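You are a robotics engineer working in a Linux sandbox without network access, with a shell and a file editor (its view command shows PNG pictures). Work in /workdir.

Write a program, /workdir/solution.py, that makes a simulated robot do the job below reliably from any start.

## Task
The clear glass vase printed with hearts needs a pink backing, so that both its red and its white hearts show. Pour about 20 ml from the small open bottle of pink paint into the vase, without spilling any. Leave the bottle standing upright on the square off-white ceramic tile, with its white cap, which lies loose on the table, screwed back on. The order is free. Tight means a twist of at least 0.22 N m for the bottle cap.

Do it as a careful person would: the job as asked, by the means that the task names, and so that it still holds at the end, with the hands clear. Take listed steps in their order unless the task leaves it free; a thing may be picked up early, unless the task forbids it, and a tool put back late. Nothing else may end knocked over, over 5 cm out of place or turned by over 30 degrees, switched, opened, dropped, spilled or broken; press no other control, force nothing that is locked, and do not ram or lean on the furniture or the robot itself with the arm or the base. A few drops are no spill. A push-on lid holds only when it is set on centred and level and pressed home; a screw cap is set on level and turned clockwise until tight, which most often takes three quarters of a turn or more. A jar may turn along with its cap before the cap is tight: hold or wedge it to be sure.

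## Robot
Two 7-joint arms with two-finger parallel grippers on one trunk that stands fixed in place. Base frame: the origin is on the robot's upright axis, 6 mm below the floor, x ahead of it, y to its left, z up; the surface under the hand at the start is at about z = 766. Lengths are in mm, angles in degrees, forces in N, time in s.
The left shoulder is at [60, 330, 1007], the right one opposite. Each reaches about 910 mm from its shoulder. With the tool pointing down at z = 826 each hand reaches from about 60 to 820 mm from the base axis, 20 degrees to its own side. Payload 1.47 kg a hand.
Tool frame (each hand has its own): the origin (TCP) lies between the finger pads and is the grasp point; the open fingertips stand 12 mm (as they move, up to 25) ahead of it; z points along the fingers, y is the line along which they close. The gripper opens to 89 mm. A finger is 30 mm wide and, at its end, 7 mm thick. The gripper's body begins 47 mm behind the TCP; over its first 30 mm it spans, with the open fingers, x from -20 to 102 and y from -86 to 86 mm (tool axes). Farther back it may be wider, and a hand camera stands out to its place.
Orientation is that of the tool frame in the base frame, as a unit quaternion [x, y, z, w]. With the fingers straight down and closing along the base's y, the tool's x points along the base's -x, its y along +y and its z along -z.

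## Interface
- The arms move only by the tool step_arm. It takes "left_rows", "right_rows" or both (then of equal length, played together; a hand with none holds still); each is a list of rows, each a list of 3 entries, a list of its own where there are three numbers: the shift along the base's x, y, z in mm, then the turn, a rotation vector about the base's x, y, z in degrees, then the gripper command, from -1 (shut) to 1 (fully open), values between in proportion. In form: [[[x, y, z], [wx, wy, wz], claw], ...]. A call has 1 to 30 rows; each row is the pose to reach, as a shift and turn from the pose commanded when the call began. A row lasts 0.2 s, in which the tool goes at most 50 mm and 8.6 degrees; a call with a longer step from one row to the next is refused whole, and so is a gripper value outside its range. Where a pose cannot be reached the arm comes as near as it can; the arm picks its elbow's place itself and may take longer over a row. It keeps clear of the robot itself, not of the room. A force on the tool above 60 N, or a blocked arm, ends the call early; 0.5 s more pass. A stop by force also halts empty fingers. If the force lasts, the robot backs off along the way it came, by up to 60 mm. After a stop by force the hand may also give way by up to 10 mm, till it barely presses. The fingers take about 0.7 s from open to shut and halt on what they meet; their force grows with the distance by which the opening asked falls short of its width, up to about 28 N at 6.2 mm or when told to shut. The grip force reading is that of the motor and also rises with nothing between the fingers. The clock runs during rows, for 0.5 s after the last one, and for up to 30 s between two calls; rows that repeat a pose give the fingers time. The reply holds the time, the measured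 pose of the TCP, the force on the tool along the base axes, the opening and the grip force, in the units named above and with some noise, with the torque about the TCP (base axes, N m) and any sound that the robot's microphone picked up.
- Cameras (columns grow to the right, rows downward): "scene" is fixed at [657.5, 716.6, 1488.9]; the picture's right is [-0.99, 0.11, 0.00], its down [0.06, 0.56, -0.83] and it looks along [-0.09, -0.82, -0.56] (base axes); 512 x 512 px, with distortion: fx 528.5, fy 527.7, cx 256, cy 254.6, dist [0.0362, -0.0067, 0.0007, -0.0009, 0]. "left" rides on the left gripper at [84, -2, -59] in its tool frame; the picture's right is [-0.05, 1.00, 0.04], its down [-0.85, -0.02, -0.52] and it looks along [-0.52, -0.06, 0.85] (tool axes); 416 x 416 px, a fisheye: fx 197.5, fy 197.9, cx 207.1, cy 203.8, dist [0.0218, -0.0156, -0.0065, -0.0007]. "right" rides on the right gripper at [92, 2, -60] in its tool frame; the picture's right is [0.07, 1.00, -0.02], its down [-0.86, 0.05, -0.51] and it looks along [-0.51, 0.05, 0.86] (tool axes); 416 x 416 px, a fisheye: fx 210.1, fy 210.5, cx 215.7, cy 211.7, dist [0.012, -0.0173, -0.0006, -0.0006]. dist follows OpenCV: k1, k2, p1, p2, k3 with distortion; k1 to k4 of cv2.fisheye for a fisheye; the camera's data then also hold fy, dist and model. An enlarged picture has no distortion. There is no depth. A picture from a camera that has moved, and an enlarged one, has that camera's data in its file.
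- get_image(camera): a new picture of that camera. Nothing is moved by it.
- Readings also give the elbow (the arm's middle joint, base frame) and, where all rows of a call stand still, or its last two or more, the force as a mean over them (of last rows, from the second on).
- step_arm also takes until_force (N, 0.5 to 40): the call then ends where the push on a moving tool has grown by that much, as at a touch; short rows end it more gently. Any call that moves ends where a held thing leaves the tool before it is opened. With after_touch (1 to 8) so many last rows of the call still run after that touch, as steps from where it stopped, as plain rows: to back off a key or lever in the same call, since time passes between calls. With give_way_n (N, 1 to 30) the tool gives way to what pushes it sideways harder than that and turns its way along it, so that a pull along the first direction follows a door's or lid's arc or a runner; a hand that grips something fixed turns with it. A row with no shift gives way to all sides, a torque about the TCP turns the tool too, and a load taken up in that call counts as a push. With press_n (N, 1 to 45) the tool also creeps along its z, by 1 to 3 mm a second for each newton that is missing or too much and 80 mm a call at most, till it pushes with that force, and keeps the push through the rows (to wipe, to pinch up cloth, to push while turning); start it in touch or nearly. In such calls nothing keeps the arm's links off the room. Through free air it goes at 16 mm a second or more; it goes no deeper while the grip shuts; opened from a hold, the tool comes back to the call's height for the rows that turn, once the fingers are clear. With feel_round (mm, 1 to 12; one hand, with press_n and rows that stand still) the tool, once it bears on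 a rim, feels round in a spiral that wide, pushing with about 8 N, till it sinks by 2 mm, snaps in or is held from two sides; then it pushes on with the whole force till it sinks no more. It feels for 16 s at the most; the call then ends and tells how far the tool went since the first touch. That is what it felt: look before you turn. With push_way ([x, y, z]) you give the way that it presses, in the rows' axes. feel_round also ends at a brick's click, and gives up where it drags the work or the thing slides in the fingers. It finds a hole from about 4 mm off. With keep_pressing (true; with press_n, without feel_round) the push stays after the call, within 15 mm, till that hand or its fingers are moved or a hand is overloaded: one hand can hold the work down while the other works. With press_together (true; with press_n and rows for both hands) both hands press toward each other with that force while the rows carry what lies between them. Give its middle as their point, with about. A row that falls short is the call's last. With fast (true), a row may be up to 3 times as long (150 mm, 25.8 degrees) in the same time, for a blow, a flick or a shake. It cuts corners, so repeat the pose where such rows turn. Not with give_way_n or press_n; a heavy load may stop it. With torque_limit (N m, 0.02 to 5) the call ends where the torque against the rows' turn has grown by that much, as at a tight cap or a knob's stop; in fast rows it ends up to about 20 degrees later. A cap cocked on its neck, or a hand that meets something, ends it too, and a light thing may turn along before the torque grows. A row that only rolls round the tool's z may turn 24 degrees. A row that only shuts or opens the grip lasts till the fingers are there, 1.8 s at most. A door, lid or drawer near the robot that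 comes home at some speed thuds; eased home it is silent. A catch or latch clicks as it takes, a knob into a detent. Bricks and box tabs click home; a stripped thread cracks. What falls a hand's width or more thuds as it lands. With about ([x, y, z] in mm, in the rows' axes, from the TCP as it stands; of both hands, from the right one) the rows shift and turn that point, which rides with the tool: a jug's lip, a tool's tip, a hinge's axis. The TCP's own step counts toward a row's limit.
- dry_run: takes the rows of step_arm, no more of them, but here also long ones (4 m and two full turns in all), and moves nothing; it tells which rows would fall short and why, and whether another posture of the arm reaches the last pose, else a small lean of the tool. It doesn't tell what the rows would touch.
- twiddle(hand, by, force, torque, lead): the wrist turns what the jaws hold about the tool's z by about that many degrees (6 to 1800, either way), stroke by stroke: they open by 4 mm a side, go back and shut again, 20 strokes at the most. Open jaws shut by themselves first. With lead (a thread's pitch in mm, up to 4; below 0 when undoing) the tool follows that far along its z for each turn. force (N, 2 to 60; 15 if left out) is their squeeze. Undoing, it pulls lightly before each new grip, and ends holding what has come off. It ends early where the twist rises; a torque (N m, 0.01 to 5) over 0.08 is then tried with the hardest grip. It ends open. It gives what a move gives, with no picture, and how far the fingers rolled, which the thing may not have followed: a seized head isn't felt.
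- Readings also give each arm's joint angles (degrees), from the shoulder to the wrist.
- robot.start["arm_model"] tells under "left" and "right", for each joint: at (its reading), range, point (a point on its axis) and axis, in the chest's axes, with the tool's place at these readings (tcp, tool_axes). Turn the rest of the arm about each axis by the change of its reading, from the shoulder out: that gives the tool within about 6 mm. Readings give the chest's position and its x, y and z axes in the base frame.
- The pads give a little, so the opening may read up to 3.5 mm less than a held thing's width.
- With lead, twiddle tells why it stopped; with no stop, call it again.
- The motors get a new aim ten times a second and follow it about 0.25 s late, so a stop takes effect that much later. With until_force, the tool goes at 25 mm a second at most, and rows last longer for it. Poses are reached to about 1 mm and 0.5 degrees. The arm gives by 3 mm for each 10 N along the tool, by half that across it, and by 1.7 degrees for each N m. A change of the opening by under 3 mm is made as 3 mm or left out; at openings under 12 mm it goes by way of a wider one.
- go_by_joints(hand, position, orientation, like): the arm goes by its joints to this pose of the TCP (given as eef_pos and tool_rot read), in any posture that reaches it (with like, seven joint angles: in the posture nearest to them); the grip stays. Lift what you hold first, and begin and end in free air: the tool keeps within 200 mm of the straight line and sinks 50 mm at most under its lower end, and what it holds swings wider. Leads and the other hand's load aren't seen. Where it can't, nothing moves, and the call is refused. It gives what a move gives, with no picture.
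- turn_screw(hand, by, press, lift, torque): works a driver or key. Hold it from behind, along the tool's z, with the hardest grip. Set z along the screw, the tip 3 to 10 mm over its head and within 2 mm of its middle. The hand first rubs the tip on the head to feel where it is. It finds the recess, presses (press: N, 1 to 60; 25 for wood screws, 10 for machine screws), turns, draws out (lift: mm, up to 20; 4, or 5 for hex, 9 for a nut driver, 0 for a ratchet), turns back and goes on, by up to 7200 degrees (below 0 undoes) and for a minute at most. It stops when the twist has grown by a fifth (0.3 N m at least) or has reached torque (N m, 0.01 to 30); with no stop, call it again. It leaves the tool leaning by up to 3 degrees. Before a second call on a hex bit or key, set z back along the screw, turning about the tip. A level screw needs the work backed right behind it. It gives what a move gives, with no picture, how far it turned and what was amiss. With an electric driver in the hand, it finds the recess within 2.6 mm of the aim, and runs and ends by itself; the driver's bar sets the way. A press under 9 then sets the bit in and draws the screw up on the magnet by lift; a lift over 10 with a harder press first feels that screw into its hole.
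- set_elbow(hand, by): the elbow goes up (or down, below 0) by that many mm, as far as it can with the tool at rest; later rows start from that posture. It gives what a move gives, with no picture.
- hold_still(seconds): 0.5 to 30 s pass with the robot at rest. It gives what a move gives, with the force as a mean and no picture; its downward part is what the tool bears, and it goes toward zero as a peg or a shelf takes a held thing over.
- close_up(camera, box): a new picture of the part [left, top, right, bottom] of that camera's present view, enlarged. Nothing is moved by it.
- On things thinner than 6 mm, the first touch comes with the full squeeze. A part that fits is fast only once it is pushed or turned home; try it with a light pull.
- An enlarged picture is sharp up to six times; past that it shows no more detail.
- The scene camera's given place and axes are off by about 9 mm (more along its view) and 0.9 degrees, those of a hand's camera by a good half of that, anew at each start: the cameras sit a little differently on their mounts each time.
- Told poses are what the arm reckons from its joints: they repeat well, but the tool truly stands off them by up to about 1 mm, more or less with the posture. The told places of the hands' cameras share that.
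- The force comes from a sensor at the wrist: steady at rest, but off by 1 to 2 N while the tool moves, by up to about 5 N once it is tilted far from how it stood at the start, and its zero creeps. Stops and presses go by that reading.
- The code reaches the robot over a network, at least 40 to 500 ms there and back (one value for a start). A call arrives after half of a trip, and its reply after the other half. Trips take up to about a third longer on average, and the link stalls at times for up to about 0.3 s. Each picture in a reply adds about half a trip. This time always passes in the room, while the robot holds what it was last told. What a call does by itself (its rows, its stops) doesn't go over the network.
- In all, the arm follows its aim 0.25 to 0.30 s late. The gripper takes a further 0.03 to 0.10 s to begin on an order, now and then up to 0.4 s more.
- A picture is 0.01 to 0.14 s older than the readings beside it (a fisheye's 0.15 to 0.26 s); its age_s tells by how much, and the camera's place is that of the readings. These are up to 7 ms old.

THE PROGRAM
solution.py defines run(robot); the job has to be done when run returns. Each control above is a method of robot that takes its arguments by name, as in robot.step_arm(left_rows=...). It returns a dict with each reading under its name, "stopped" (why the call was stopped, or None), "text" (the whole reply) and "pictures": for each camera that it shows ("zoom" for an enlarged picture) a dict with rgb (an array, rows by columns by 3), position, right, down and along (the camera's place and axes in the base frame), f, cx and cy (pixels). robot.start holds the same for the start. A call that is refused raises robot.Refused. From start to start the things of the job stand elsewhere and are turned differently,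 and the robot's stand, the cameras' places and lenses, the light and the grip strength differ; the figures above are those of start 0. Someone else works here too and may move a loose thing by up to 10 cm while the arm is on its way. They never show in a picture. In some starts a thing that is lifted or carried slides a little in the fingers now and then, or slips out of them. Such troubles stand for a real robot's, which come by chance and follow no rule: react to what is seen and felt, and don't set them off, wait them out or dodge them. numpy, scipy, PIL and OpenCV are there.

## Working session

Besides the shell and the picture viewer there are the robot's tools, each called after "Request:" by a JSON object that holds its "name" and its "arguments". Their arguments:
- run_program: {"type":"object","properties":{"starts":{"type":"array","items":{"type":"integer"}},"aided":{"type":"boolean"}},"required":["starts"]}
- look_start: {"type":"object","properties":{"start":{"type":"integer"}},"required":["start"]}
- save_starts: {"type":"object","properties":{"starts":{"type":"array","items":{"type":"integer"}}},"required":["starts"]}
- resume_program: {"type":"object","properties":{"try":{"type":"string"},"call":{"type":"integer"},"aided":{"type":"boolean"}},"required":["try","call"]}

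Start 0 reads:
clock: 0.0
left_eef_pos: [319.3, 24.4, 1251.7]
left_tool_rot: [0.0, 1.0, 0.0, 0.001]
left_contact_force: [0.0, 0.0, 0.0]
left_torque: [0.0, 0.0, 0.0]
left_finger_gap: 88.7
left_gripper_force: 0.0
left_joint angles: [44.2, -3.9, 5.1, 72.8, 0.3, 111.0, -130.7]
left_elbow: [80.0, 303.9, 1302.8]
right_eef_pos: [327.9, -215.1, 1214.8]
right_tool_rot: [0.001, 1.0, 0.0, 0.0]
right_contact_force: [0.0, 0.0, 0.0]
right_torque: [0.0, 0.0, 0.0]
right_finger_gap: 88.7
right_gripper_force: 0.0
right_joint angles: [33.3, -28.2, -6.0, 101.5, -3.0, 106.6, -152.8]
right_elbow: [-13.9, -385.0, 1289.9]
chest position: [0.1, -0.1, 1006.8]
chest axes: [[1.0, -0.0003, 0.0], [0.0003, 1.0, 0.0], [0.0, 0.0, 1.0]]
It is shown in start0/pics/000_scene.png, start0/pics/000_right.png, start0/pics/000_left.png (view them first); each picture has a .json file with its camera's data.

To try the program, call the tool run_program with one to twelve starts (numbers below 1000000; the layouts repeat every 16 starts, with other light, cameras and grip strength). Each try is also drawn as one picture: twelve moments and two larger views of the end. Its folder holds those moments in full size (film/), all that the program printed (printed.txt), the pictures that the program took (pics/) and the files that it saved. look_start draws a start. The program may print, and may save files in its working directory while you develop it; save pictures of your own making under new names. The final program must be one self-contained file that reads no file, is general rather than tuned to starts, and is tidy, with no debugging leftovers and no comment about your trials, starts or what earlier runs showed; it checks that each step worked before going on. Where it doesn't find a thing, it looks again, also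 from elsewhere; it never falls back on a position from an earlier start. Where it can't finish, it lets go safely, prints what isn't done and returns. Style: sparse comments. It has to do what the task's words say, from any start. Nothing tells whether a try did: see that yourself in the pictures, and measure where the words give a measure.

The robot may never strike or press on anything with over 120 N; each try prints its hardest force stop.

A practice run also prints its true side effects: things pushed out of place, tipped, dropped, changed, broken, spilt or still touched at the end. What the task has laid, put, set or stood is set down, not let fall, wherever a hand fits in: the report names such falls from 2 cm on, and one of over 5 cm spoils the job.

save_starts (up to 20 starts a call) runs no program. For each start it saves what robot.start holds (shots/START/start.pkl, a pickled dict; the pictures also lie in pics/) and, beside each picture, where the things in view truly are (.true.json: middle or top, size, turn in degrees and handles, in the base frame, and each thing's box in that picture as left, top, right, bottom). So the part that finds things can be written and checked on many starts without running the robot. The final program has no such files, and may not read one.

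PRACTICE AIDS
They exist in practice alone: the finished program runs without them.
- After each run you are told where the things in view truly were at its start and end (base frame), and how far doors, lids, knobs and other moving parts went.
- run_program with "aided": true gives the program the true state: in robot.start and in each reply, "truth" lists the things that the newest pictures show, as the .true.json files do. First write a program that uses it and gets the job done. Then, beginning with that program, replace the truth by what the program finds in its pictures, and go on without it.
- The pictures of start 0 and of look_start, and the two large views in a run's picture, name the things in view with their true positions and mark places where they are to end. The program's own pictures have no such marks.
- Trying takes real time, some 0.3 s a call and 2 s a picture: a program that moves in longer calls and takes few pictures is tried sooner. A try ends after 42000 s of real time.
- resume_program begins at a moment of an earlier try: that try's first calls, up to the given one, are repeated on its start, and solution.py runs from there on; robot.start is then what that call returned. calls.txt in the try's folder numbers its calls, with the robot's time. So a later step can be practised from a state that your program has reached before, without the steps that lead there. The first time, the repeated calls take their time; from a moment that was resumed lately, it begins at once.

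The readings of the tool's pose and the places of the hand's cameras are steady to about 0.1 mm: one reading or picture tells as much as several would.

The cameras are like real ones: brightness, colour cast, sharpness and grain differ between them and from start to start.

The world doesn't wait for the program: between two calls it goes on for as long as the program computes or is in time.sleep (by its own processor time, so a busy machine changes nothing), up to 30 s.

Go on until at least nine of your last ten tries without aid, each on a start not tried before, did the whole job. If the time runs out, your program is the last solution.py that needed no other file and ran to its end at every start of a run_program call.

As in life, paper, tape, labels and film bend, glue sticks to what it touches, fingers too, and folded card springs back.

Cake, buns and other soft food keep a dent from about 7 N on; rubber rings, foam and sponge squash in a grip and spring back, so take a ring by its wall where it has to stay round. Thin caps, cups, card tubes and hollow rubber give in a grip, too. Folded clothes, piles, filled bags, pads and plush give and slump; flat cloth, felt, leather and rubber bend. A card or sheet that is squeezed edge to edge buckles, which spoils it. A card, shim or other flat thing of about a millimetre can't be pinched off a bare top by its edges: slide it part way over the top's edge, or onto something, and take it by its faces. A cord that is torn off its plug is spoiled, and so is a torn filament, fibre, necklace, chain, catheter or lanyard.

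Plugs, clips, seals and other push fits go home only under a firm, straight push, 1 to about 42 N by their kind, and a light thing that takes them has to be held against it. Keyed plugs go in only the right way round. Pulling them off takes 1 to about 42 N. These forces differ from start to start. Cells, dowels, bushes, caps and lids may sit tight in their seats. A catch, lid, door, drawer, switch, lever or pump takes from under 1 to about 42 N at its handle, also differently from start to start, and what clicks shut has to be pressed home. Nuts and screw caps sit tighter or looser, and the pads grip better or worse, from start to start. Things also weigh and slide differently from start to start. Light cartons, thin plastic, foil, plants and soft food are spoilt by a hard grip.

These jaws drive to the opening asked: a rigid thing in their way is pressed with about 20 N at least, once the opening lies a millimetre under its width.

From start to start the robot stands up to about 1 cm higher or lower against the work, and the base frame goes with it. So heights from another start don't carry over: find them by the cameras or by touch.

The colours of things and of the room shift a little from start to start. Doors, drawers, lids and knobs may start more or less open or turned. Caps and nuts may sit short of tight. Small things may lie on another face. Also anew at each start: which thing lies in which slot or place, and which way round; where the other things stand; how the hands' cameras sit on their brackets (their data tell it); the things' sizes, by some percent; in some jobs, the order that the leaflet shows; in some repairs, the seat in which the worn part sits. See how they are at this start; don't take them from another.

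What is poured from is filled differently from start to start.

```bash
cd /workdir; ls -laR . | head -50; cat start0/pics/*.json; nproc; python3 -c "import cv2, scipy, numpy; print(cv2.__version__, scipy.__version__, numpy.__version__)"
```

```text
.:
total 16
drwxr-xr-x  4 agent agent 4096 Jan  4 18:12 .
drwxr-xr-x 22 root  root  4096 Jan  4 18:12 ..
drwxr-xr-x  2 agent agent 4096 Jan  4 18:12 pics
drwxr-xr-x  3 agent agent 4096 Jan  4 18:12 start0

./pics:
total 8
drwxr-xr-x 2 agent agent 4096 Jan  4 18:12 .
drwxr-xr-x 4 agent agent 4096 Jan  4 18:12 ..

./start0:
total 12
drwxr-xr-x 3 agent agent 4096 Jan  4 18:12 .
drwxr-xr-x 4 agent agent 4096 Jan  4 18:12 ..
drwxr-xr-x 2 agent agent 4096 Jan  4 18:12 pics

./start0/pics:
total 928
drwxr-xr-x 2 agent agent   4096 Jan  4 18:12 .
drwxr-xr-x 3 agent agent   4096 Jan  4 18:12 ..
-rw-r--r-- 1 agent agent    272 Jan  1  1970 000_left.json
-rw-r--r-- 1 agent agent 254896 Jan  1  1970 000_left.png
-rw-r--r-- 1 agent agent    274 Jan  1  1970 000_right.json
-rw-r--r-- 1 agent agent 245500 Jan  1  1970 000_right.png
-rw-r--r-- 1 agent agent    274 Jan  1  1970 000_scene.json
-rw-r--r-- 1 agent agent 422188 Jan  1  1970 000_scene.png
{"position": [235.7, 21.5, 1309.7], "right": [0.049, 0.998, -0.0405], "down": [0.852, -0.0206, 0.5231], "along": [0.5211, -0.0601, -0.8514], "f": 197.5, "cx": 207.1, "cy": 203.8, "fy": 197.9, "dist": [0.0218, -0.0156, -0.0065, -0.0007], "model": "fisheye", "age_s": 0.181}{"position": [235.6, -214.2, 1276.0], "right": [-0.0692, 0.9973, 0.0212], "down": [0.8575, 0.0487, 0.5122], "along": [0.5098, 0.0536, -0.8586], "f": 210.1, "cx": 215.7, "cy": 211.7, "fy": 210.5, "dist": [0.012, -0.0173, -0.0006, -0.0006], "model": "fisheye", "age_s": 0.205}{"position": [657.5, 716.6, 1488.9], "right": [-0.9943,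 0.107, 0.0], "down": [0.0603, 0.5609, -0.8257], "along": [-0.0883, -0.8209, -0.5641], "f": 528.5, "cx": 256.0, "cy": 254.6, "fy": 527.7, "dist": [0.0362, -0.0067, 0.0007, -0.0009, 0], "model": "radial", "age_s": 0.102}2
4.12.0 1.16.1 2.3.5
```

View /workdir/start0/pics/000_scene.png

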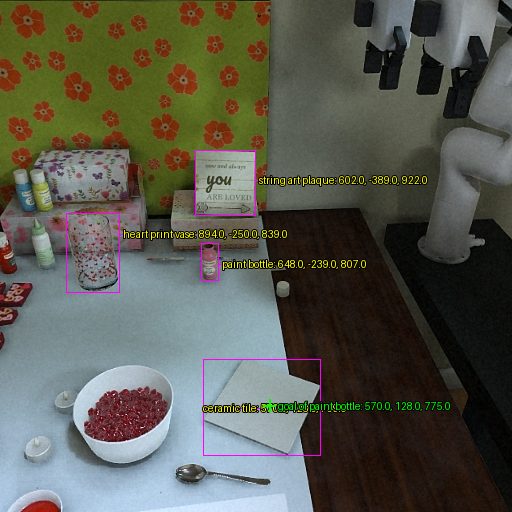

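View /workdir/start0/pics/000_right.png

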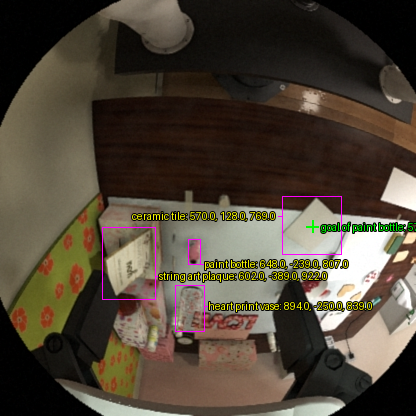

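View /workdir/start0/pics/000_left.png

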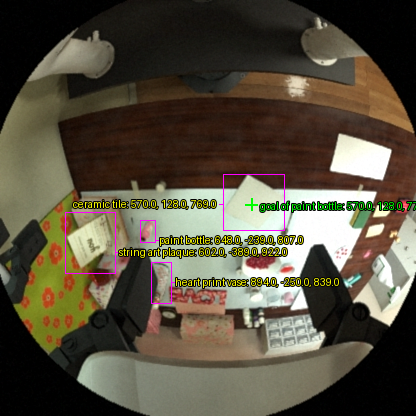

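Request:
{"name": "save_starts", "arguments": {"starts": [0,1,2,3,4,5,6,7,8,9,10,11,12,13,14,15]}}

```text
shots/0: start.pkl, pics/000_scene.true.json, pics/000_right.true.json, pics/000_left.true.json
shots/1: start.pkl, pics/000_scene.true.json, pics/000_right.true.json, pics/000_left.true.json
shots/2: start.pkl, pics/000_scene.true.json, pics/000_right.true.json, pics/000_left.true.json
shots/3: start.pkl, pics/000_scene.true.json, pics/000_right.true.json, pics/000_left.true.json
shots/4: start.pkl, pics/000_scene.true.json, pics/000_right.true.json, pics/000_left.true.json
shots/5: start.pkl, pics/000_scene.true.json, pics/000_right.true.json, pics/000_left.true.json
shots/6: start.pkl, pics/000_scene.true.json, pics/000_right.true.json, pics/000_left.true.json
shots/7: start.pkl, pics/000_scene.true.json, pics/000_right.true.json, pics/000_left.true.json
shots/8: start.pkl, pics/000_scene.true.json, pics/000_right.true.json, pics/000_left.true.json
shots/9: start.pkl, pics/000_scene.true.json, pics/000_right.true.json, pics/000_left.true.json
shots/10: start.pkl, pics/000_scene.true.json, pics/000_right.true.json, pics/000_left.true.json
shots/11: start.pkl, pics/000_scene.true.json, pics/000_right.true.json, pics/000_left.true.json
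shots/12: start.pkl, pics/000_scene.true.json, pics/000_right.true.json, pics/000_left.true.json
shots/13: start.pkl, pics/000_scene.true.json, pics/000_right.true.json, pics/000_left.true.json
shots/14: start.pkl, pics/000_scene.true.json, pics/000_right.true.json, pics/000_left.true.json
shots/15: start.pkl, pics/000_scene.true.json, pics/000_right.true.json, pics/000_left.true.json
```

```bash
cd /workdir; ls shots/0 shots/0/pics; cat shots/0/pics/000_scene.true.json; echo; python3 -c "
import pickle
d=pickle.load(open('shots/0/start.pkl','rb'))
for k,v in d.items():
    if k=='pictures':
        for c,p in v.items(): print(c,{a:(b if a!='rgb' else b.shape) for a,b in p.items()})
    else: print(k,v)
"
```

```text
shots/0:
pics
start.pkl

shots/0/pics:
000_left.json
000_left.png
000_left.true.json
000_right.json
000_right.png
000_right.true.json
000_scene.json
000_scene.png
000_scene.true.json
{"time_s": 0.0, "things": [{"name": "paint bottle", "centre": [648.0, -239.0, 807.0], "size": [33.0, 33.0, 83.0], "yaw": 173.0, "tilt": 0, "foot_top_z": [766.0, 849.0], "box": [201, 243, 218, 280]}, {"name": "heart print vase", "centre": [894.0, -250.0, 839.0], "size": [85.0, 85.0, 146.0], "yaw": 59.0, "tilt": 0, "foot_top_z": [766.0, 911.0], "box": [66, 213, 119, 292]}, {"name": "ceramic tile", "centre": [570.0, 128.0, 769.0], "size": [150.0, 150.0, 6.0], "yaw": 149.0, "tilt": 0, "foot_top_z": [766.0, 772.0], "box": [203, 359, 320, 455]}, {"name": "string art plaque", "centre": [602.0, -389.0, 922.0], "size": [137.0, 147.0, 16.0], "yaw": 171.0, "tilt": 64, "foot_top_z": [853.0, 991.0], "box": [195, 150, 255, 215]}]}
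stopped None
text clock: 0.0
left_eef_pos: [319.3, 24.4, 1251.7]
left_tool_rot: [0.0, 1.0, 0.0, 0.001]
left_contact_force: [0.0, 0.0, 0.0]
left_torque: [0.0, 0.0, 0.0]
left_finger_gap: 88.7
left_gripper_force: 0.0
left_joint angles: [44.2, -3.9, 5.1, 72.8, 0.3, 111.0, -130.7]
left_elbow: [80.0, 303.9, 1302.8]
right_eef_pos: [327.9, -215.1, 1214.8]
right_tool_rot: [0.001, 1.0, 0.0, 0.0]
right_contact_force: [0.0, 0.0, 0.0]
right_torque: [0.0, 0.0, 0.0]
right_finger_gap: 88.7
right_gripper_force: 0.0
right_joint angles: [33.3, -28.2, -6.0, 101.5, -3.0, 106.6, -152.8]
right_elbow: [-13.9, -385.0, 1289.9]
chest position: [0.1, -0.1, 1006.8]
chest axes: [[1.0, -0.0003, 0.0], [0.0003, 1.0, 0.0], [0.0, 0.0, 1.0]]
clock 0.0
left_eef_pos [319.3, 24.4, 1251.7]
left_tool_rot [0.0, 1.0, 0.0, 0.001]
left_contact_force [0.0, 0.0, 0.0]
left_torque [0.0, 0.0, 0.0]
left_finger_gap 88.7
left_gripper_force 0.0
left_joint angles [44.2, -3.9, 5.1, 72.8, 0.3, 111.0, -130.7]
left_elbow [80.0, 303.9, 1302.8]
right_eef_pos [327.9, -215.1, 1214.8]
right_tool_rot [0.001, 1.0, 0.0, 0.0]
right_contact_force [0.0, 0.0, 0.0]
right_torque [0.0, 0.0, 0.0]
right_finger_gap 88.7
right_gripper_force 0.0
right_joint angles [33.3, -28.2, -6.0, 101.5, -3.0, 106.6, -152.8]
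right_elbow [-13.9, -385.0, 1289.9]
chest position [0.1, -0.1, 1006.8]
chest axes [[1.0, -0.0003, 0.0], [0.0003, 1.0, 0.0], [0.0, 0.0, 1.0]]
scene {'position': array([ 657.5,  716.6, 1488.9]), 'right': array([-0.9943,  0.107 ,  0.    ]), 'down': array([ 0.0603,  0.5609, -0.8257]), 'along': array([-0.0883, -0.8209, -0.5641]), 'f': 528.5, 'cx': 256.0, 'cy': 254.6, 'fy': 527.7, 'dist': array([ 0.0362, -0.0067,  0.0007, -0.0009,  0.    ]), 'model': 'radial', 'age_s': 0.102, 'rgb': (512, 512, 3)}
right {'position': array([ 235.6, -214.2, 1276. ]), 'right': array([-0.0692,  0.9973,  0.0212]), 'down': array([0.8575, 0.0487, 0.5122]), 'along': array([ 0.5098,  0.0536, -0.8586]), 'f': 210.1, 'cx': 215.7, 'cy': 211.7, 'fy': 210.5, 'dist': array([ 0.012 , -0.0173, -0.0006, -0.0006]), 'model': 'fisheye', 'age_s': 0.205, 'rgb': (416, 416, 3)}
left {'position': array([ 235.7,   21.5, 1309.7]), 'right': array([ 0.049 ,  0.998 , -0.0405]), 'down': array([ 0.852 , -0.0206,  0.5231]), 'along': array([ 0.5211, -0.0601, -0.8514]), 'f': 197.5, 'cx': 207.1, 'cy': 203.8, 'fy': 197.9, 'dist': array([ 0.0218, -0.0156, -0.0065, -0.0007]), 'model': 'fisheye', 'age_s': 0.181, 'rgb': (416, 416, 3)}
arm_model {'left': {'at': [44.17, -3.89, 5.09, 72.8, 0.34, 111.01, -130.65], 'range': [[-175.0, 175.0], [-116.0, 118.0], [-175.0, 175.0], [-3.0, 181.0], [-175.0, 175.0], [-95.0, 178.0], [-175.0, 175.0]], 'point': [[60.0, 330.0, 0.0], [60.0, 330.0, 0.0], [45.7, 343.9, 292.3], [79.9, 304.2, 295.9], [269.4, 82.4, 491.4], [269.4, 82.4, 491.4], [319.0, 24.7, 394.4]], 'axis': [[0.0, 0.0, -1.0], [0.6968, 0.7173, 0.0], [0.0487, -0.0473, -0.9977], [0.7576, 0.6528, 0.006], [-0.6075, 0.7083, -0.3596], [0.759, 0.6511, 0.0004], [-0.0011, 0.0006, 1.0]], 'slides': [False, False, False, False, False, False, False], 'tcp':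 [319.2, 24.6, 244.6], 'tool_axes': [[-1.0, 0.0005, -0.0011], [0.0005, 1.0, -0.0006], [0.0011, -0.0006, -1.0]]}, 'right': {'at': [33.28, -28.18, -6.05, 101.48, -2.98, 106.59, -152.83], 'range': [[-175.0, 175.0], [-116.0, 118.0], [-175.0, 175.0], [-3.0, 181.0], [-175.0, 175.0], [-95.0, 178.0], [-175.0, 175.0]], 'point': [[60.0, -330.0, 0.0], [60.0, -330.0, 0.0], [-55.7, -405.9, 258.3], [-14.2, -385.3, 282.9], [260.4, -249.4, 454.6], [260.4, -249.4, 454.6], [327.9, -214.8, 357.6]], 'axis': [[0.0, 0.0, 1.0], [-0.5487, 0.836, 0.0], [-0.3948, -0.2591, 0.8815], [-0.468, 0.8823, 0.0498], [0.8534, 0.4366, 0.2847], [-0.4555, 0.8903, 0.0], [-0.0008, -0.0004, -1.0]], 'slides': [False, False, False, False, False, False, False], 'tcp': [327.8, -214.8, 207.8], 'tool_axes': [[-1.0, 0.0013, 0.0008], [0.0013, 1.0, -0.0004], [-0.0008, -0.0004, -1.0]]}}
```

```bash
cd /workdir; python3 -c "
import json
for s in range(16):
    print(s)
    seen={}
    for c in ['scene','left','right']:
        d=json.load(open(f'shots/{s}/pics/000_{c}.true.json'))
        for t in (d if isinstance(d,list) else d['things']):
            seen.setdefault(t['name'],t)
    for t in seen.values(): print('   ',t)
"
```

```text
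0
    {'name': 'paint bottle', 'centre': [648.0, -239.0, 807.0], 'size': [33.0, 33.0, 83.0], 'yaw': 173.0, 'tilt': 0, 'foot_top_z': [766.0, 849.0], 'box': [201, 243, 218, 280]}
    {'name': 'heart print vase', 'centre': [894.0, -250.0, 839.0], 'size': [85.0, 85.0, 146.0], 'yaw': 59.0, 'tilt': 0, 'foot_top_z': [766.0, 911.0], 'box': [66, 213, 119, 292]}
    {'name': 'ceramic tile', 'centre': [570.0, 128.0, 769.0], 'size': [150.0, 150.0, 6.0], 'yaw': 149.0, 'tilt': 0, 'foot_top_z': [766.0, 772.0], 'box': [203, 359, 320, 455]}
    {'name': 'string art plaque', 'centre': [602.0, -389.0, 922.0], 'size': [137.0, 147.0, 16.0], 'yaw': 171.0, 'tilt': 64, 'foot_top_z': [853.0, 991.0], 'box': [195, 150, 255, 215]}
1
    {'name': 'paint bottle', 'centre': [720.0, -84.0, 797.0], 'size': [33.0, 33.0, 83.0], 'yaw': 165.0, 'tilt': 0, 'foot_top_z': [756.0, 839.0], 'box': [178, 346, 199, 385]}
    {'name': 'heart print vase', 'centre': [816.0, -155.0, 829.0], 'size': [85.0, 85.0, 146.0], 'yaw': 35.0, 'tilt': 0, 'foot_top_z': [756.0, 901.0], 'box': [86, 300, 151, 389]}
    {'name': 'ceramic tile', 'centre': [542.0, -43.0, 759.0], 'size': [150.0, 150.0, 6.0], 'yaw': 108.0, 'tilt': 0, 'foot_top_z': [756.0, 762.0], 'box': [229, 313, 341, 407]}
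    {'name': 'bottle cap', 'centre': [443.0, -193.0, 768.0], 'size': [27.0, 27.0, 24.0], 'yaw': -114.0, 'tilt': 0, 'foot_top_z': [756.0, 780.0], 'box': [284, 277, 297, 293]}
    {'name': 'string art plaque', 'centre': [589.0, -412.0, 919.0], 'size': [150.0, 160.0, 17.0], 'yaw': 171.0, 'tilt': 64, 'foot_top_z': [843.0, 995.0], 'box': [139, 149, 221, 236]}
2
    {'name': 'paint bottle', 'centre': [522.0, -279.0, 811.0], 'size': [33.0, 33.0, 83.0], 'yaw': -117.0, 'tilt': 0, 'foot_top_z': [770.0, 853.0], 'box': [237, 279, 254, 321]}
    {'name': 'heart print vase', 'centre': [909.0, -197.0, 843.0], 'size': [85.0, 85.0, 146.0], 'yaw': -108.0, 'tilt': 0, 'foot_top_z': [770.0, 915.0], 'box': [71, 354, 138, 464]}
    {'name': 'ceramic tile', 'centre': [659.0, -108.0, 773.0], 'size': [150.0, 150.0, 6.0], 'yaw': -27.0, 'tilt': 0, 'foot_top_z': [770.0, 776.0], 'box': [207, 355, 318, 434]}
    {'name': 'string art plaque', 'centre': [599.0, -427.0, 932.0], 'size': [148.0, 158.0, 17.0], 'yaw': 168.0, 'tilt': 64, 'foot_top_z': [857.0, 1006.0], 'box': [116, 184, 206, 284]}
    {'name': 'easel strut', 'centre': [591.0, -467.0, 906.0], 'moves': 'turns', 'axis': [0.98, -0.2, 0.0], 'pivot': [594.0, -451.0, 955.0], 'now': 45.2, 'shut_open': [0.0, 45.0]}
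    {'name': 'bottle cap', 'centre': [459.0, -197.0, 782.0], 'size': [27.0, 27.0, 24.0], 'yaw': -148.0, 'tilt': 0, 'foot_top_z': [770.0, 794.0], 'box': [291, 307, 305, 325]}
    {'name': 'butterfly box lid', 'centre': [621.0, -460.0, 855.0], 'handles': [[627.0, -385.0, 855.0]], 'moves': 'turns', 'axis': [1.0, -0.08, 0.0], 'pivot': [615.0, -534.0, 854.0], 'now': -0.0, 'shut_open': [0.0, 115.0], 'box': [81, 248, 210, 302]}
    {'name': 'butterfly box flap', 'centre': [627.0, -386.0, 826.0], 'handles': [[627.0, -385.0, 790.0]], 'moves': 'turns', 'axis': [1.0, -0.08, 0.0], 'pivot': [627.0, -386.0, 854.0], 'now': -0.0, 'shut_open': [0.0, 95.0], 'box': [121, 263, 210, 316]}
3
    {'name': 'paint bottle', 'centre': [625.0, -165.0, 797.0], 'size': [33.0, 33.0, 83.0], 'yaw': 160.0, 'tilt': 0, 'foot_top_z': [756.0, 839.0], 'box': [193, 339, 216, 387]}
    {'name': 'heart print vase', 'centre': [805.0, -98.0, 829.0], 'size': [85.0, 85.0, 146.0], 'yaw': 82.0, 'tilt': 0, 'foot_top_z': [756.0, 901.0], 'box': [80, 374, 160, 493]}
    {'name': 'ceramic tile', 'centre': [598.0, 48.0, 759.0], 'size': [150.0, 150.0, 6.0], 'yaw': 115.0, 'tilt': 0, 'foot_top_z': [756.0, 762.0], 'box': [236, 400, 372, 515]}
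4
    {'name': 'paint bottle', 'centre': [794.0, -160.0, 795.0], 'size': [33.0, 33.0, 83.0], 'yaw': -93.0, 'tilt': 0, 'foot_top_z': [754.0, 837.0], 'box': [155, 384, 181, 428]}
    {'name': 'heart print vase', 'centre': [903.0, -166.0, 826.0], 'size': [85.0, 85.0, 146.0], 'yaw': 160.0, 'tilt': 0, 'foot_top_z': [754.0, 899.0], 'box': [85, 401, 165, 510]}
    {'name': 'ceramic tile', 'centre': [549.0, 164.0, 757.0], 'size': [150.0, 150.0, 6.0], 'yaw': 7.0, 'tilt': 0, 'foot_top_z': [754.0, 760.0], 'box': [355, 309, 447, 393]}
    {'name': 'bottle cap', 'centre': [487.0, -102.0, 766.0], 'size': [27.0, 27.0, 24.0], 'yaw': -56.0, 'tilt': 0, 'foot_top_z': [754.0, 778.0], 'box': [259, 276, 273, 295]}
    {'name': 'string art plaque', 'centre': [663.0, -343.0, 915.0], 'size': [146.0, 157.0, 17.0], 'yaw': 177.0, 'tilt': 64, 'foot_top_z': [841.0, 989.0], 'box': [27, 199, 136, 333]}
5
    {'name': 'paint bottle', 'centre': [611.0, -249.0, 801.0], 'size': [33.0, 33.0, 83.0], 'yaw': 19.0, 'tilt': 0, 'foot_top_z': [760.0, 843.0], 'box': [242, 305, 261, 344]}
    {'name': 'heart print vase', 'centre': [897.0, -347.0, 833.0], 'size': [85.0, 85.0, 146.0], 'yaw': -12.0, 'tilt': 0, 'foot_top_z': [760.0, 905.0], 'box': [96, 403, 173, 506]}
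    {'name': 'ceramic tile', 'centre': [659.0, -114.0, 763.0], 'size': [150.0, 150.0, 6.0], 'yaw': 3.0, 'tilt': 0, 'foot_top_z': [760.0, 766.0], 'box': [271, 332, 367, 421]}
    {'name': 'bottle cap', 'centre': [475.0, -257.0, 772.0], 'size': [27.0, 27.0, 24.0], 'yaw': -74.0, 'tilt': 0, 'foot_top_z': [760.0, 784.0], 'box': [258, 269, 271, 287]}
6
    {'name': 'paint bottle', 'centre': [665.0, -43.0, 809.0], 'size': [33.0, 33.0, 83.0], 'yaw': -142.0, 'tilt': 0, 'foot_top_z': [767.0, 850.0], 'box': [165, 366, 191, 411]}
    {'name': 'heart print vase', 'centre': [812.0, 54.0, 840.0], 'size': [85.0, 85.0, 146.0], 'yaw': -101.0, 'tilt': 0, 'foot_top_z': [767.0, 913.0], 'box': [96, 440, 184, 531]}
    {'name': 'ceramic tile', 'centre': [536.0, -11.0, 770.0], 'size': [150.0, 150.0, 6.0], 'yaw': 176.0, 'tilt': 0, 'foot_top_z': [767.0, 773.0], 'box': [187, 304, 321, 420]}
    {'name': 'bottle cap', 'centre': [500.0, -146.0, 779.0], 'size': [27.0, 27.0, 24.0], 'yaw': -109.0, 'tilt': 0, 'foot_top_z': [767.0, 791.0], 'box': [200, 287, 217, 308]}
    {'name': 'string art plaque', 'centre': [655.0, -358.0, 930.0], 'size': [149.0, 160.0, 17.0], 'yaw': 158.0, 'tilt': 64, 'foot_top_z': [855.0, 1006.0], 'box': [-8, 161, 96, 288]}
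7
    {'name': 'paint bottle', 'centre': [575.0, -222.0, 796.0], 'size': [33.0, 33.0, 83.0], 'yaw': 20.0, 'tilt': 0, 'foot_top_z': [755.0, 838.0], 'box': [124, 313, 152, 365]}
    {'name': 'heart print vase', 'centre': [681.0, -49.0, 827.0], 'size': [85.0, 85.0, 146.0], 'yaw': 14.0, 'tilt': 0, 'foot_top_z': [755.0, 900.0], 'box': [87, 380, 175, 512]}
    {'name': 'ceramic tile', 'centre': [512.0, 51.0, 758.0], 'size': [150.0, 150.0, 6.0], 'yaw': 9.0, 'tilt': 0, 'foot_top_z': [755.0, 761.0], 'box': [214, 388, 374, 516]}
    {'name': 'string art plaque', 'centre': [605.0, -394.0, 912.0], 'size': [139.0, 149.0, 16.0], 'yaw': -177.0, 'tilt': 64, 'foot_top_z': [842.0, 982.0], 'box': [0, 165, 108, 295]}
8
    {'name': 'paint bottle', 'centre': [689.0, -251.0, 797.0], 'size': [33.0, 33.0, 83.0], 'yaw': 70.0, 'tilt': 0, 'foot_top_z': [756.0, 839.0], 'box': [183, 348, 206, 392]}
    {'name': 'heart print vase', 'centre': [851.0, -256.0, 829.0], 'size': [85.0, 85.0, 146.0], 'yaw': -118.0, 'tilt': 0, 'foot_top_z': [756.0, 901.0], 'box': [94, 386, 172, 496]}
    {'name': 'ceramic tile', 'centre': [608.0, -9.0, 759.0], 'size': [150.0, 150.0, 6.0], 'yaw': -126.0, 'tilt': 0, 'foot_top_z': [756.0, 762.0], 'box': [288, 341, 417, 449]}
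    {'name': 'bottle cap', 'centre': [500.0, -216.0, 768.0], 'size': [27.0, 27.0, 24.0], 'yaw': -96.0, 'tilt': 0, 'foot_top_z': [756.0, 780.0], 'box': [252, 297, 267, 317]}
9
    {'name': 'paint bottle', 'centre': [715.0, 37.0, 811.0], 'size': [33.0, 33.0, 83.0], 'yaw': -62.0, 'tilt': 0, 'foot_top_z': [770.0, 853.0], 'box': [251, 371, 272, 413]}
    {'name': 'heart print vase', 'centre': [902.0, -82.0, 842.0], 'size': [85.0, 85.0, 146.0], 'yaw': 86.0, 'tilt': 0, 'foot_top_z': [770.0, 915.0], 'box': [88, 376, 161, 479]}
    {'name': 'ceramic tile', 'centre': [523.0, 122.0, 773.0], 'size': [150.0, 150.0, 6.0], 'yaw': -80.0, 'tilt': 0, 'foot_top_z': [770.0, 776.0], 'box': [304, 315, 403, 399]}
    {'name': 'bottle cap', 'centre': [502.0, -98.0, 782.0], 'size': [27.0, 27.0, 24.0], 'yaw': -44.0, 'tilt': 0, 'foot_top_z': [770.0, 794.0], 'box': [258, 290, 271, 307]}
    {'name': 'string art plaque', 'centre': [679.0, -291.0, 923.0], 'size': [130.0, 140.0, 15.0], 'yaw': 180.0, 'tilt': 64, 'foot_top_z': [857.0, 989.0], 'box': [76, 210, 164, 311]}
10
    {'name': 'paint bottle', 'centre': [767.0, -179.0, 804.0], 'size': [33.0, 33.0, 83.0], 'yaw': 29.0, 'tilt': 0, 'foot_top_z': [762.0, 845.0], 'box': [235, 418, 258, 460]}
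    {'name': 'heart print vase', 'centre': [658.0, -31.0, 835.0], 'size': [85.0, 85.0, 146.0], 'yaw': -115.0, 'tilt': 0, 'foot_top_z': [762.0, 908.0], 'box': [297, 296, 361, 392]}
    {'name': 'ceramic tile', 'centre': [506.0, -10.0, 765.0], 'size': [150.0, 150.0, 6.0], 'yaw': 92.0, 'tilt': 0, 'foot_top_z': [762.0, 768.0], 'box': [264, 258, 365, 336]}
    {'name': 'string art plaque', 'centre': [594.0, -411.0, 924.0], 'size': [147.0, 157.0, 17.0], 'yaw': 173.0, 'tilt': 64, 'foot_top_z': [849.0, 998.0], 'box': [5, 249, 107, 388]}
    {'name': 'bottle cap', 'centre': [442.0, -180.0, 774.0], 'size': [27.0, 27.0, 24.0], 'yaw': -78.0, 'tilt': 0, 'foot_top_z': [762.0, 786.0], 'box': [209, 269, 224, 288]}
11
    {'name': 'paint bottle', 'centre': [678.0, -253.0, 807.0], 'size': [33.0, 33.0, 83.0], 'yaw': 60.0, 'tilt': 0, 'foot_top_z': [765.0, 848.0], 'box': [131, 312, 155, 363]}
    {'name': 'heart print vase', 'centre': [728.0, 27.0, 838.0], 'size': [85.0, 85.0, 146.0], 'yaw': 60.0, 'tilt': 0, 'foot_top_z': [765.0, 911.0], 'box': [65, 386, 151, 513]}
    {'name': 'ceramic tile', 'centre': [695.0, -119.0, 768.0], 'size': [150.0, 150.0, 6.0], 'yaw': -87.0, 'tilt': 0, 'foot_top_z': [765.0, 771.0], 'box': [84, 372, 197, 451]}
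12
    {'name': 'paint bottle', 'centre': [537.0, 11.0, 797.0], 'size': [33.0, 33.0, 83.0], 'yaw': -72.0, 'tilt': 0, 'foot_top_z': [755.0, 838.0], 'box': [269, 314, 288, 354]}
    {'name': 'heart print vase', 'centre': [894.0, 32.0, 828.0], 'size': [85.0, 85.0, 146.0], 'yaw': 10.0, 'tilt': 0, 'foot_top_z': [755.0, 901.0], 'box': [43, 305, 111, 398]}
    {'name': 'ceramic tile', 'centre': [688.0, -26.0, 758.0], 'size': [150.0, 150.0, 6.0], 'yaw': -126.0, 'tilt': 0, 'foot_top_z': [755.0, 761.0], 'box': [144, 304, 249, 385]}
    {'name': 'bottle cap', 'centre': [472.0, -157.0, 767.0], 'size': [27.0, 27.0, 24.0], 'yaw': -67.0, 'tilt': 0, 'foot_top_z': [755.0, 779.0], 'box': [284, 275, 297, 291]}
    {'name': 'string art plaque', 'centre': [604.0, -384.0, 917.0], 'size': [148.0, 158.0, 17.0], 'yaw': 167.0, 'tilt': 64, 'foot_top_z': [842.0, 992.0], 'box': [187, 140, 252, 212]}
13
    {'name': 'paint bottle', 'centre': [655.0, -160.0, 809.0], 'size': [33.0, 33.0, 83.0], 'yaw': -19.0, 'tilt': 0, 'foot_top_z': [767.0, 850.0], 'box': [192, 362, 214, 394]}
    {'name': 'heart print vase', 'centre': [821.0, -106.0, 840.0], 'size': [85.0, 85.0, 146.0], 'yaw': 48.0, 'tilt': 0, 'foot_top_z': [767.0, 913.0], 'box': [180, 425, 241, 507]}
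    {'name': 'ceramic tile', 'centre': [552.0, 87.0, 770.0], 'size': [150.0, 150.0, 6.0], 'yaw': 167.0, 'tilt': 0, 'foot_top_z': [767.0, 773.0], 'box': [288, 313, 380, 399]}
14
    {'name': 'paint bottle', 'centre': [641.0, -275.0, 803.0], 'size': [33.0, 33.0, 83.0], 'yaw': 102.0, 'tilt': 0, 'foot_top_z': [761.0, 844.0], 'box': [184, 339, 204, 378]}
    {'name': 'heart print vase', 'centre': [861.0, -295.0, 834.0], 'size': [85.0, 85.0, 146.0], 'yaw': 1.0, 'tilt': 0, 'foot_top_z': [761.0, 907.0], 'box': [62, 389, 136, 489]}
    {'name': 'ceramic tile', 'centre': [562.0, -55.0, 764.0], 'size': [150.0, 150.0, 6.0], 'yaw': -71.0, 'tilt': 0, 'foot_top_z': [761.0, 767.0], 'box': [272, 351, 361, 434]}
15
    {'name': 'paint bottle', 'centre': [704.0, -290.0, 795.0], 'size': [33.0, 33.0, 83.0], 'yaw': -28.0, 'tilt': 0, 'foot_top_z': [753.0, 836.0], 'box': [190, 289, 206, 318]}
    {'name': 'heart print vase', 'centre': [865.0, -349.0, 826.0], 'size': [85.0, 85.0, 146.0], 'yaw': 78.0, 'tilt': 0, 'foot_top_z': [753.0, 899.0], 'box': [94, 274, 147, 341]}
    {'name': 'ceramic tile', 'centre': [750.0, -137.0, 756.0], 'size': [150.0, 150.0, 6.0], 'yaw': 125.0, 'tilt': 0, 'foot_top_z': [753.0, 759.0], 'box': [165, 331, 255, 413]}
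    {'name': 'string art plaque', 'centre': [592.0, -445.0, 917.0], 'size': [151.0, 162.0, 17.0], 'yaw': 159.0, 'tilt': 64, 'foot_top_z': [840.0, 993.0], 'box': [170, 179, 237, 247]}
    {'name': 'easel strut', 'centre': [577.0, -484.0, 891.0], 'moves': 'turns', 'axis': [0.93, -0.36, 0.0], 'pivot': [583.0, -468.0, 941.0], 'now': 45.2, 'shut_open': [0.0, 45.0]}
    {'name': 'butterfly box lid', 'centre': [609.0, -481.0, 839.0], 'handles': [[627.0, -409.0, 838.0]], 'moves': 'turns', 'axis': [0.97, -0.24, 0.0], 'pivot': [591.0, -553.0, 837.0], 'now': -0.0, 'shut_open': [0.0, 115.0], 'box': [154, 216, 239, 259]}
    {'name': 'butterfly box flap', 'centre': [627.0, -409.0, 809.0], 'handles': [[627.0, -409.0, 774.0]], 'moves': 'turns', 'axis': [0.97, -0.24, 0.0], 'pivot': [627.0, -409.0, 837.0], 'now': -0.0, 'shut_open': [0.0, 95.0], 'box': [162, 240, 239, 268]}
```

```bash
cd /workdir; mkdir -p my; cat > my/mont.py <<'E'
import sys
from PIL import Image
def mont(files,out,cols=3,scale=1.0):
    ims=[Image.open(f).convert('RGB') if isinstance(f,str) else Image.fromarray(f) for f in files]
    ims=[i.resize((int(i.width*scale),int(i.height*scale)),Image.LANCZOS) for i in ims]
    w=max(i.width for i in ims);h=max(i.height for i in ims)
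    rows=(len(ims)+cols-1)//cols
    M=Image.new('RGB',(w*cols,h*rows))
    for k,i in enumerate(ims): M.paste(i,((k%cols)*w,(k//cols)*h))
    M.save(out)
if __name__=='__main__':
    mont(sys.argv[4:],sys.argv[1],int(sys.argv[2]),float(sys.argv[3]))
E
python3 my/mont.py my/a.png 3 1.1 shots/{0,1,2,3,4,5}/pics/000_scene.png
python3 my/mont.py my/b.png 3 1.1 shots/{6,7,8,9,10,11}/pics/000_scene.png
python3 my/mont.py my/c.png 2 1.3 shots/{12,13,14,15}/pics/000_scene.png
```

```text
(no output)
```

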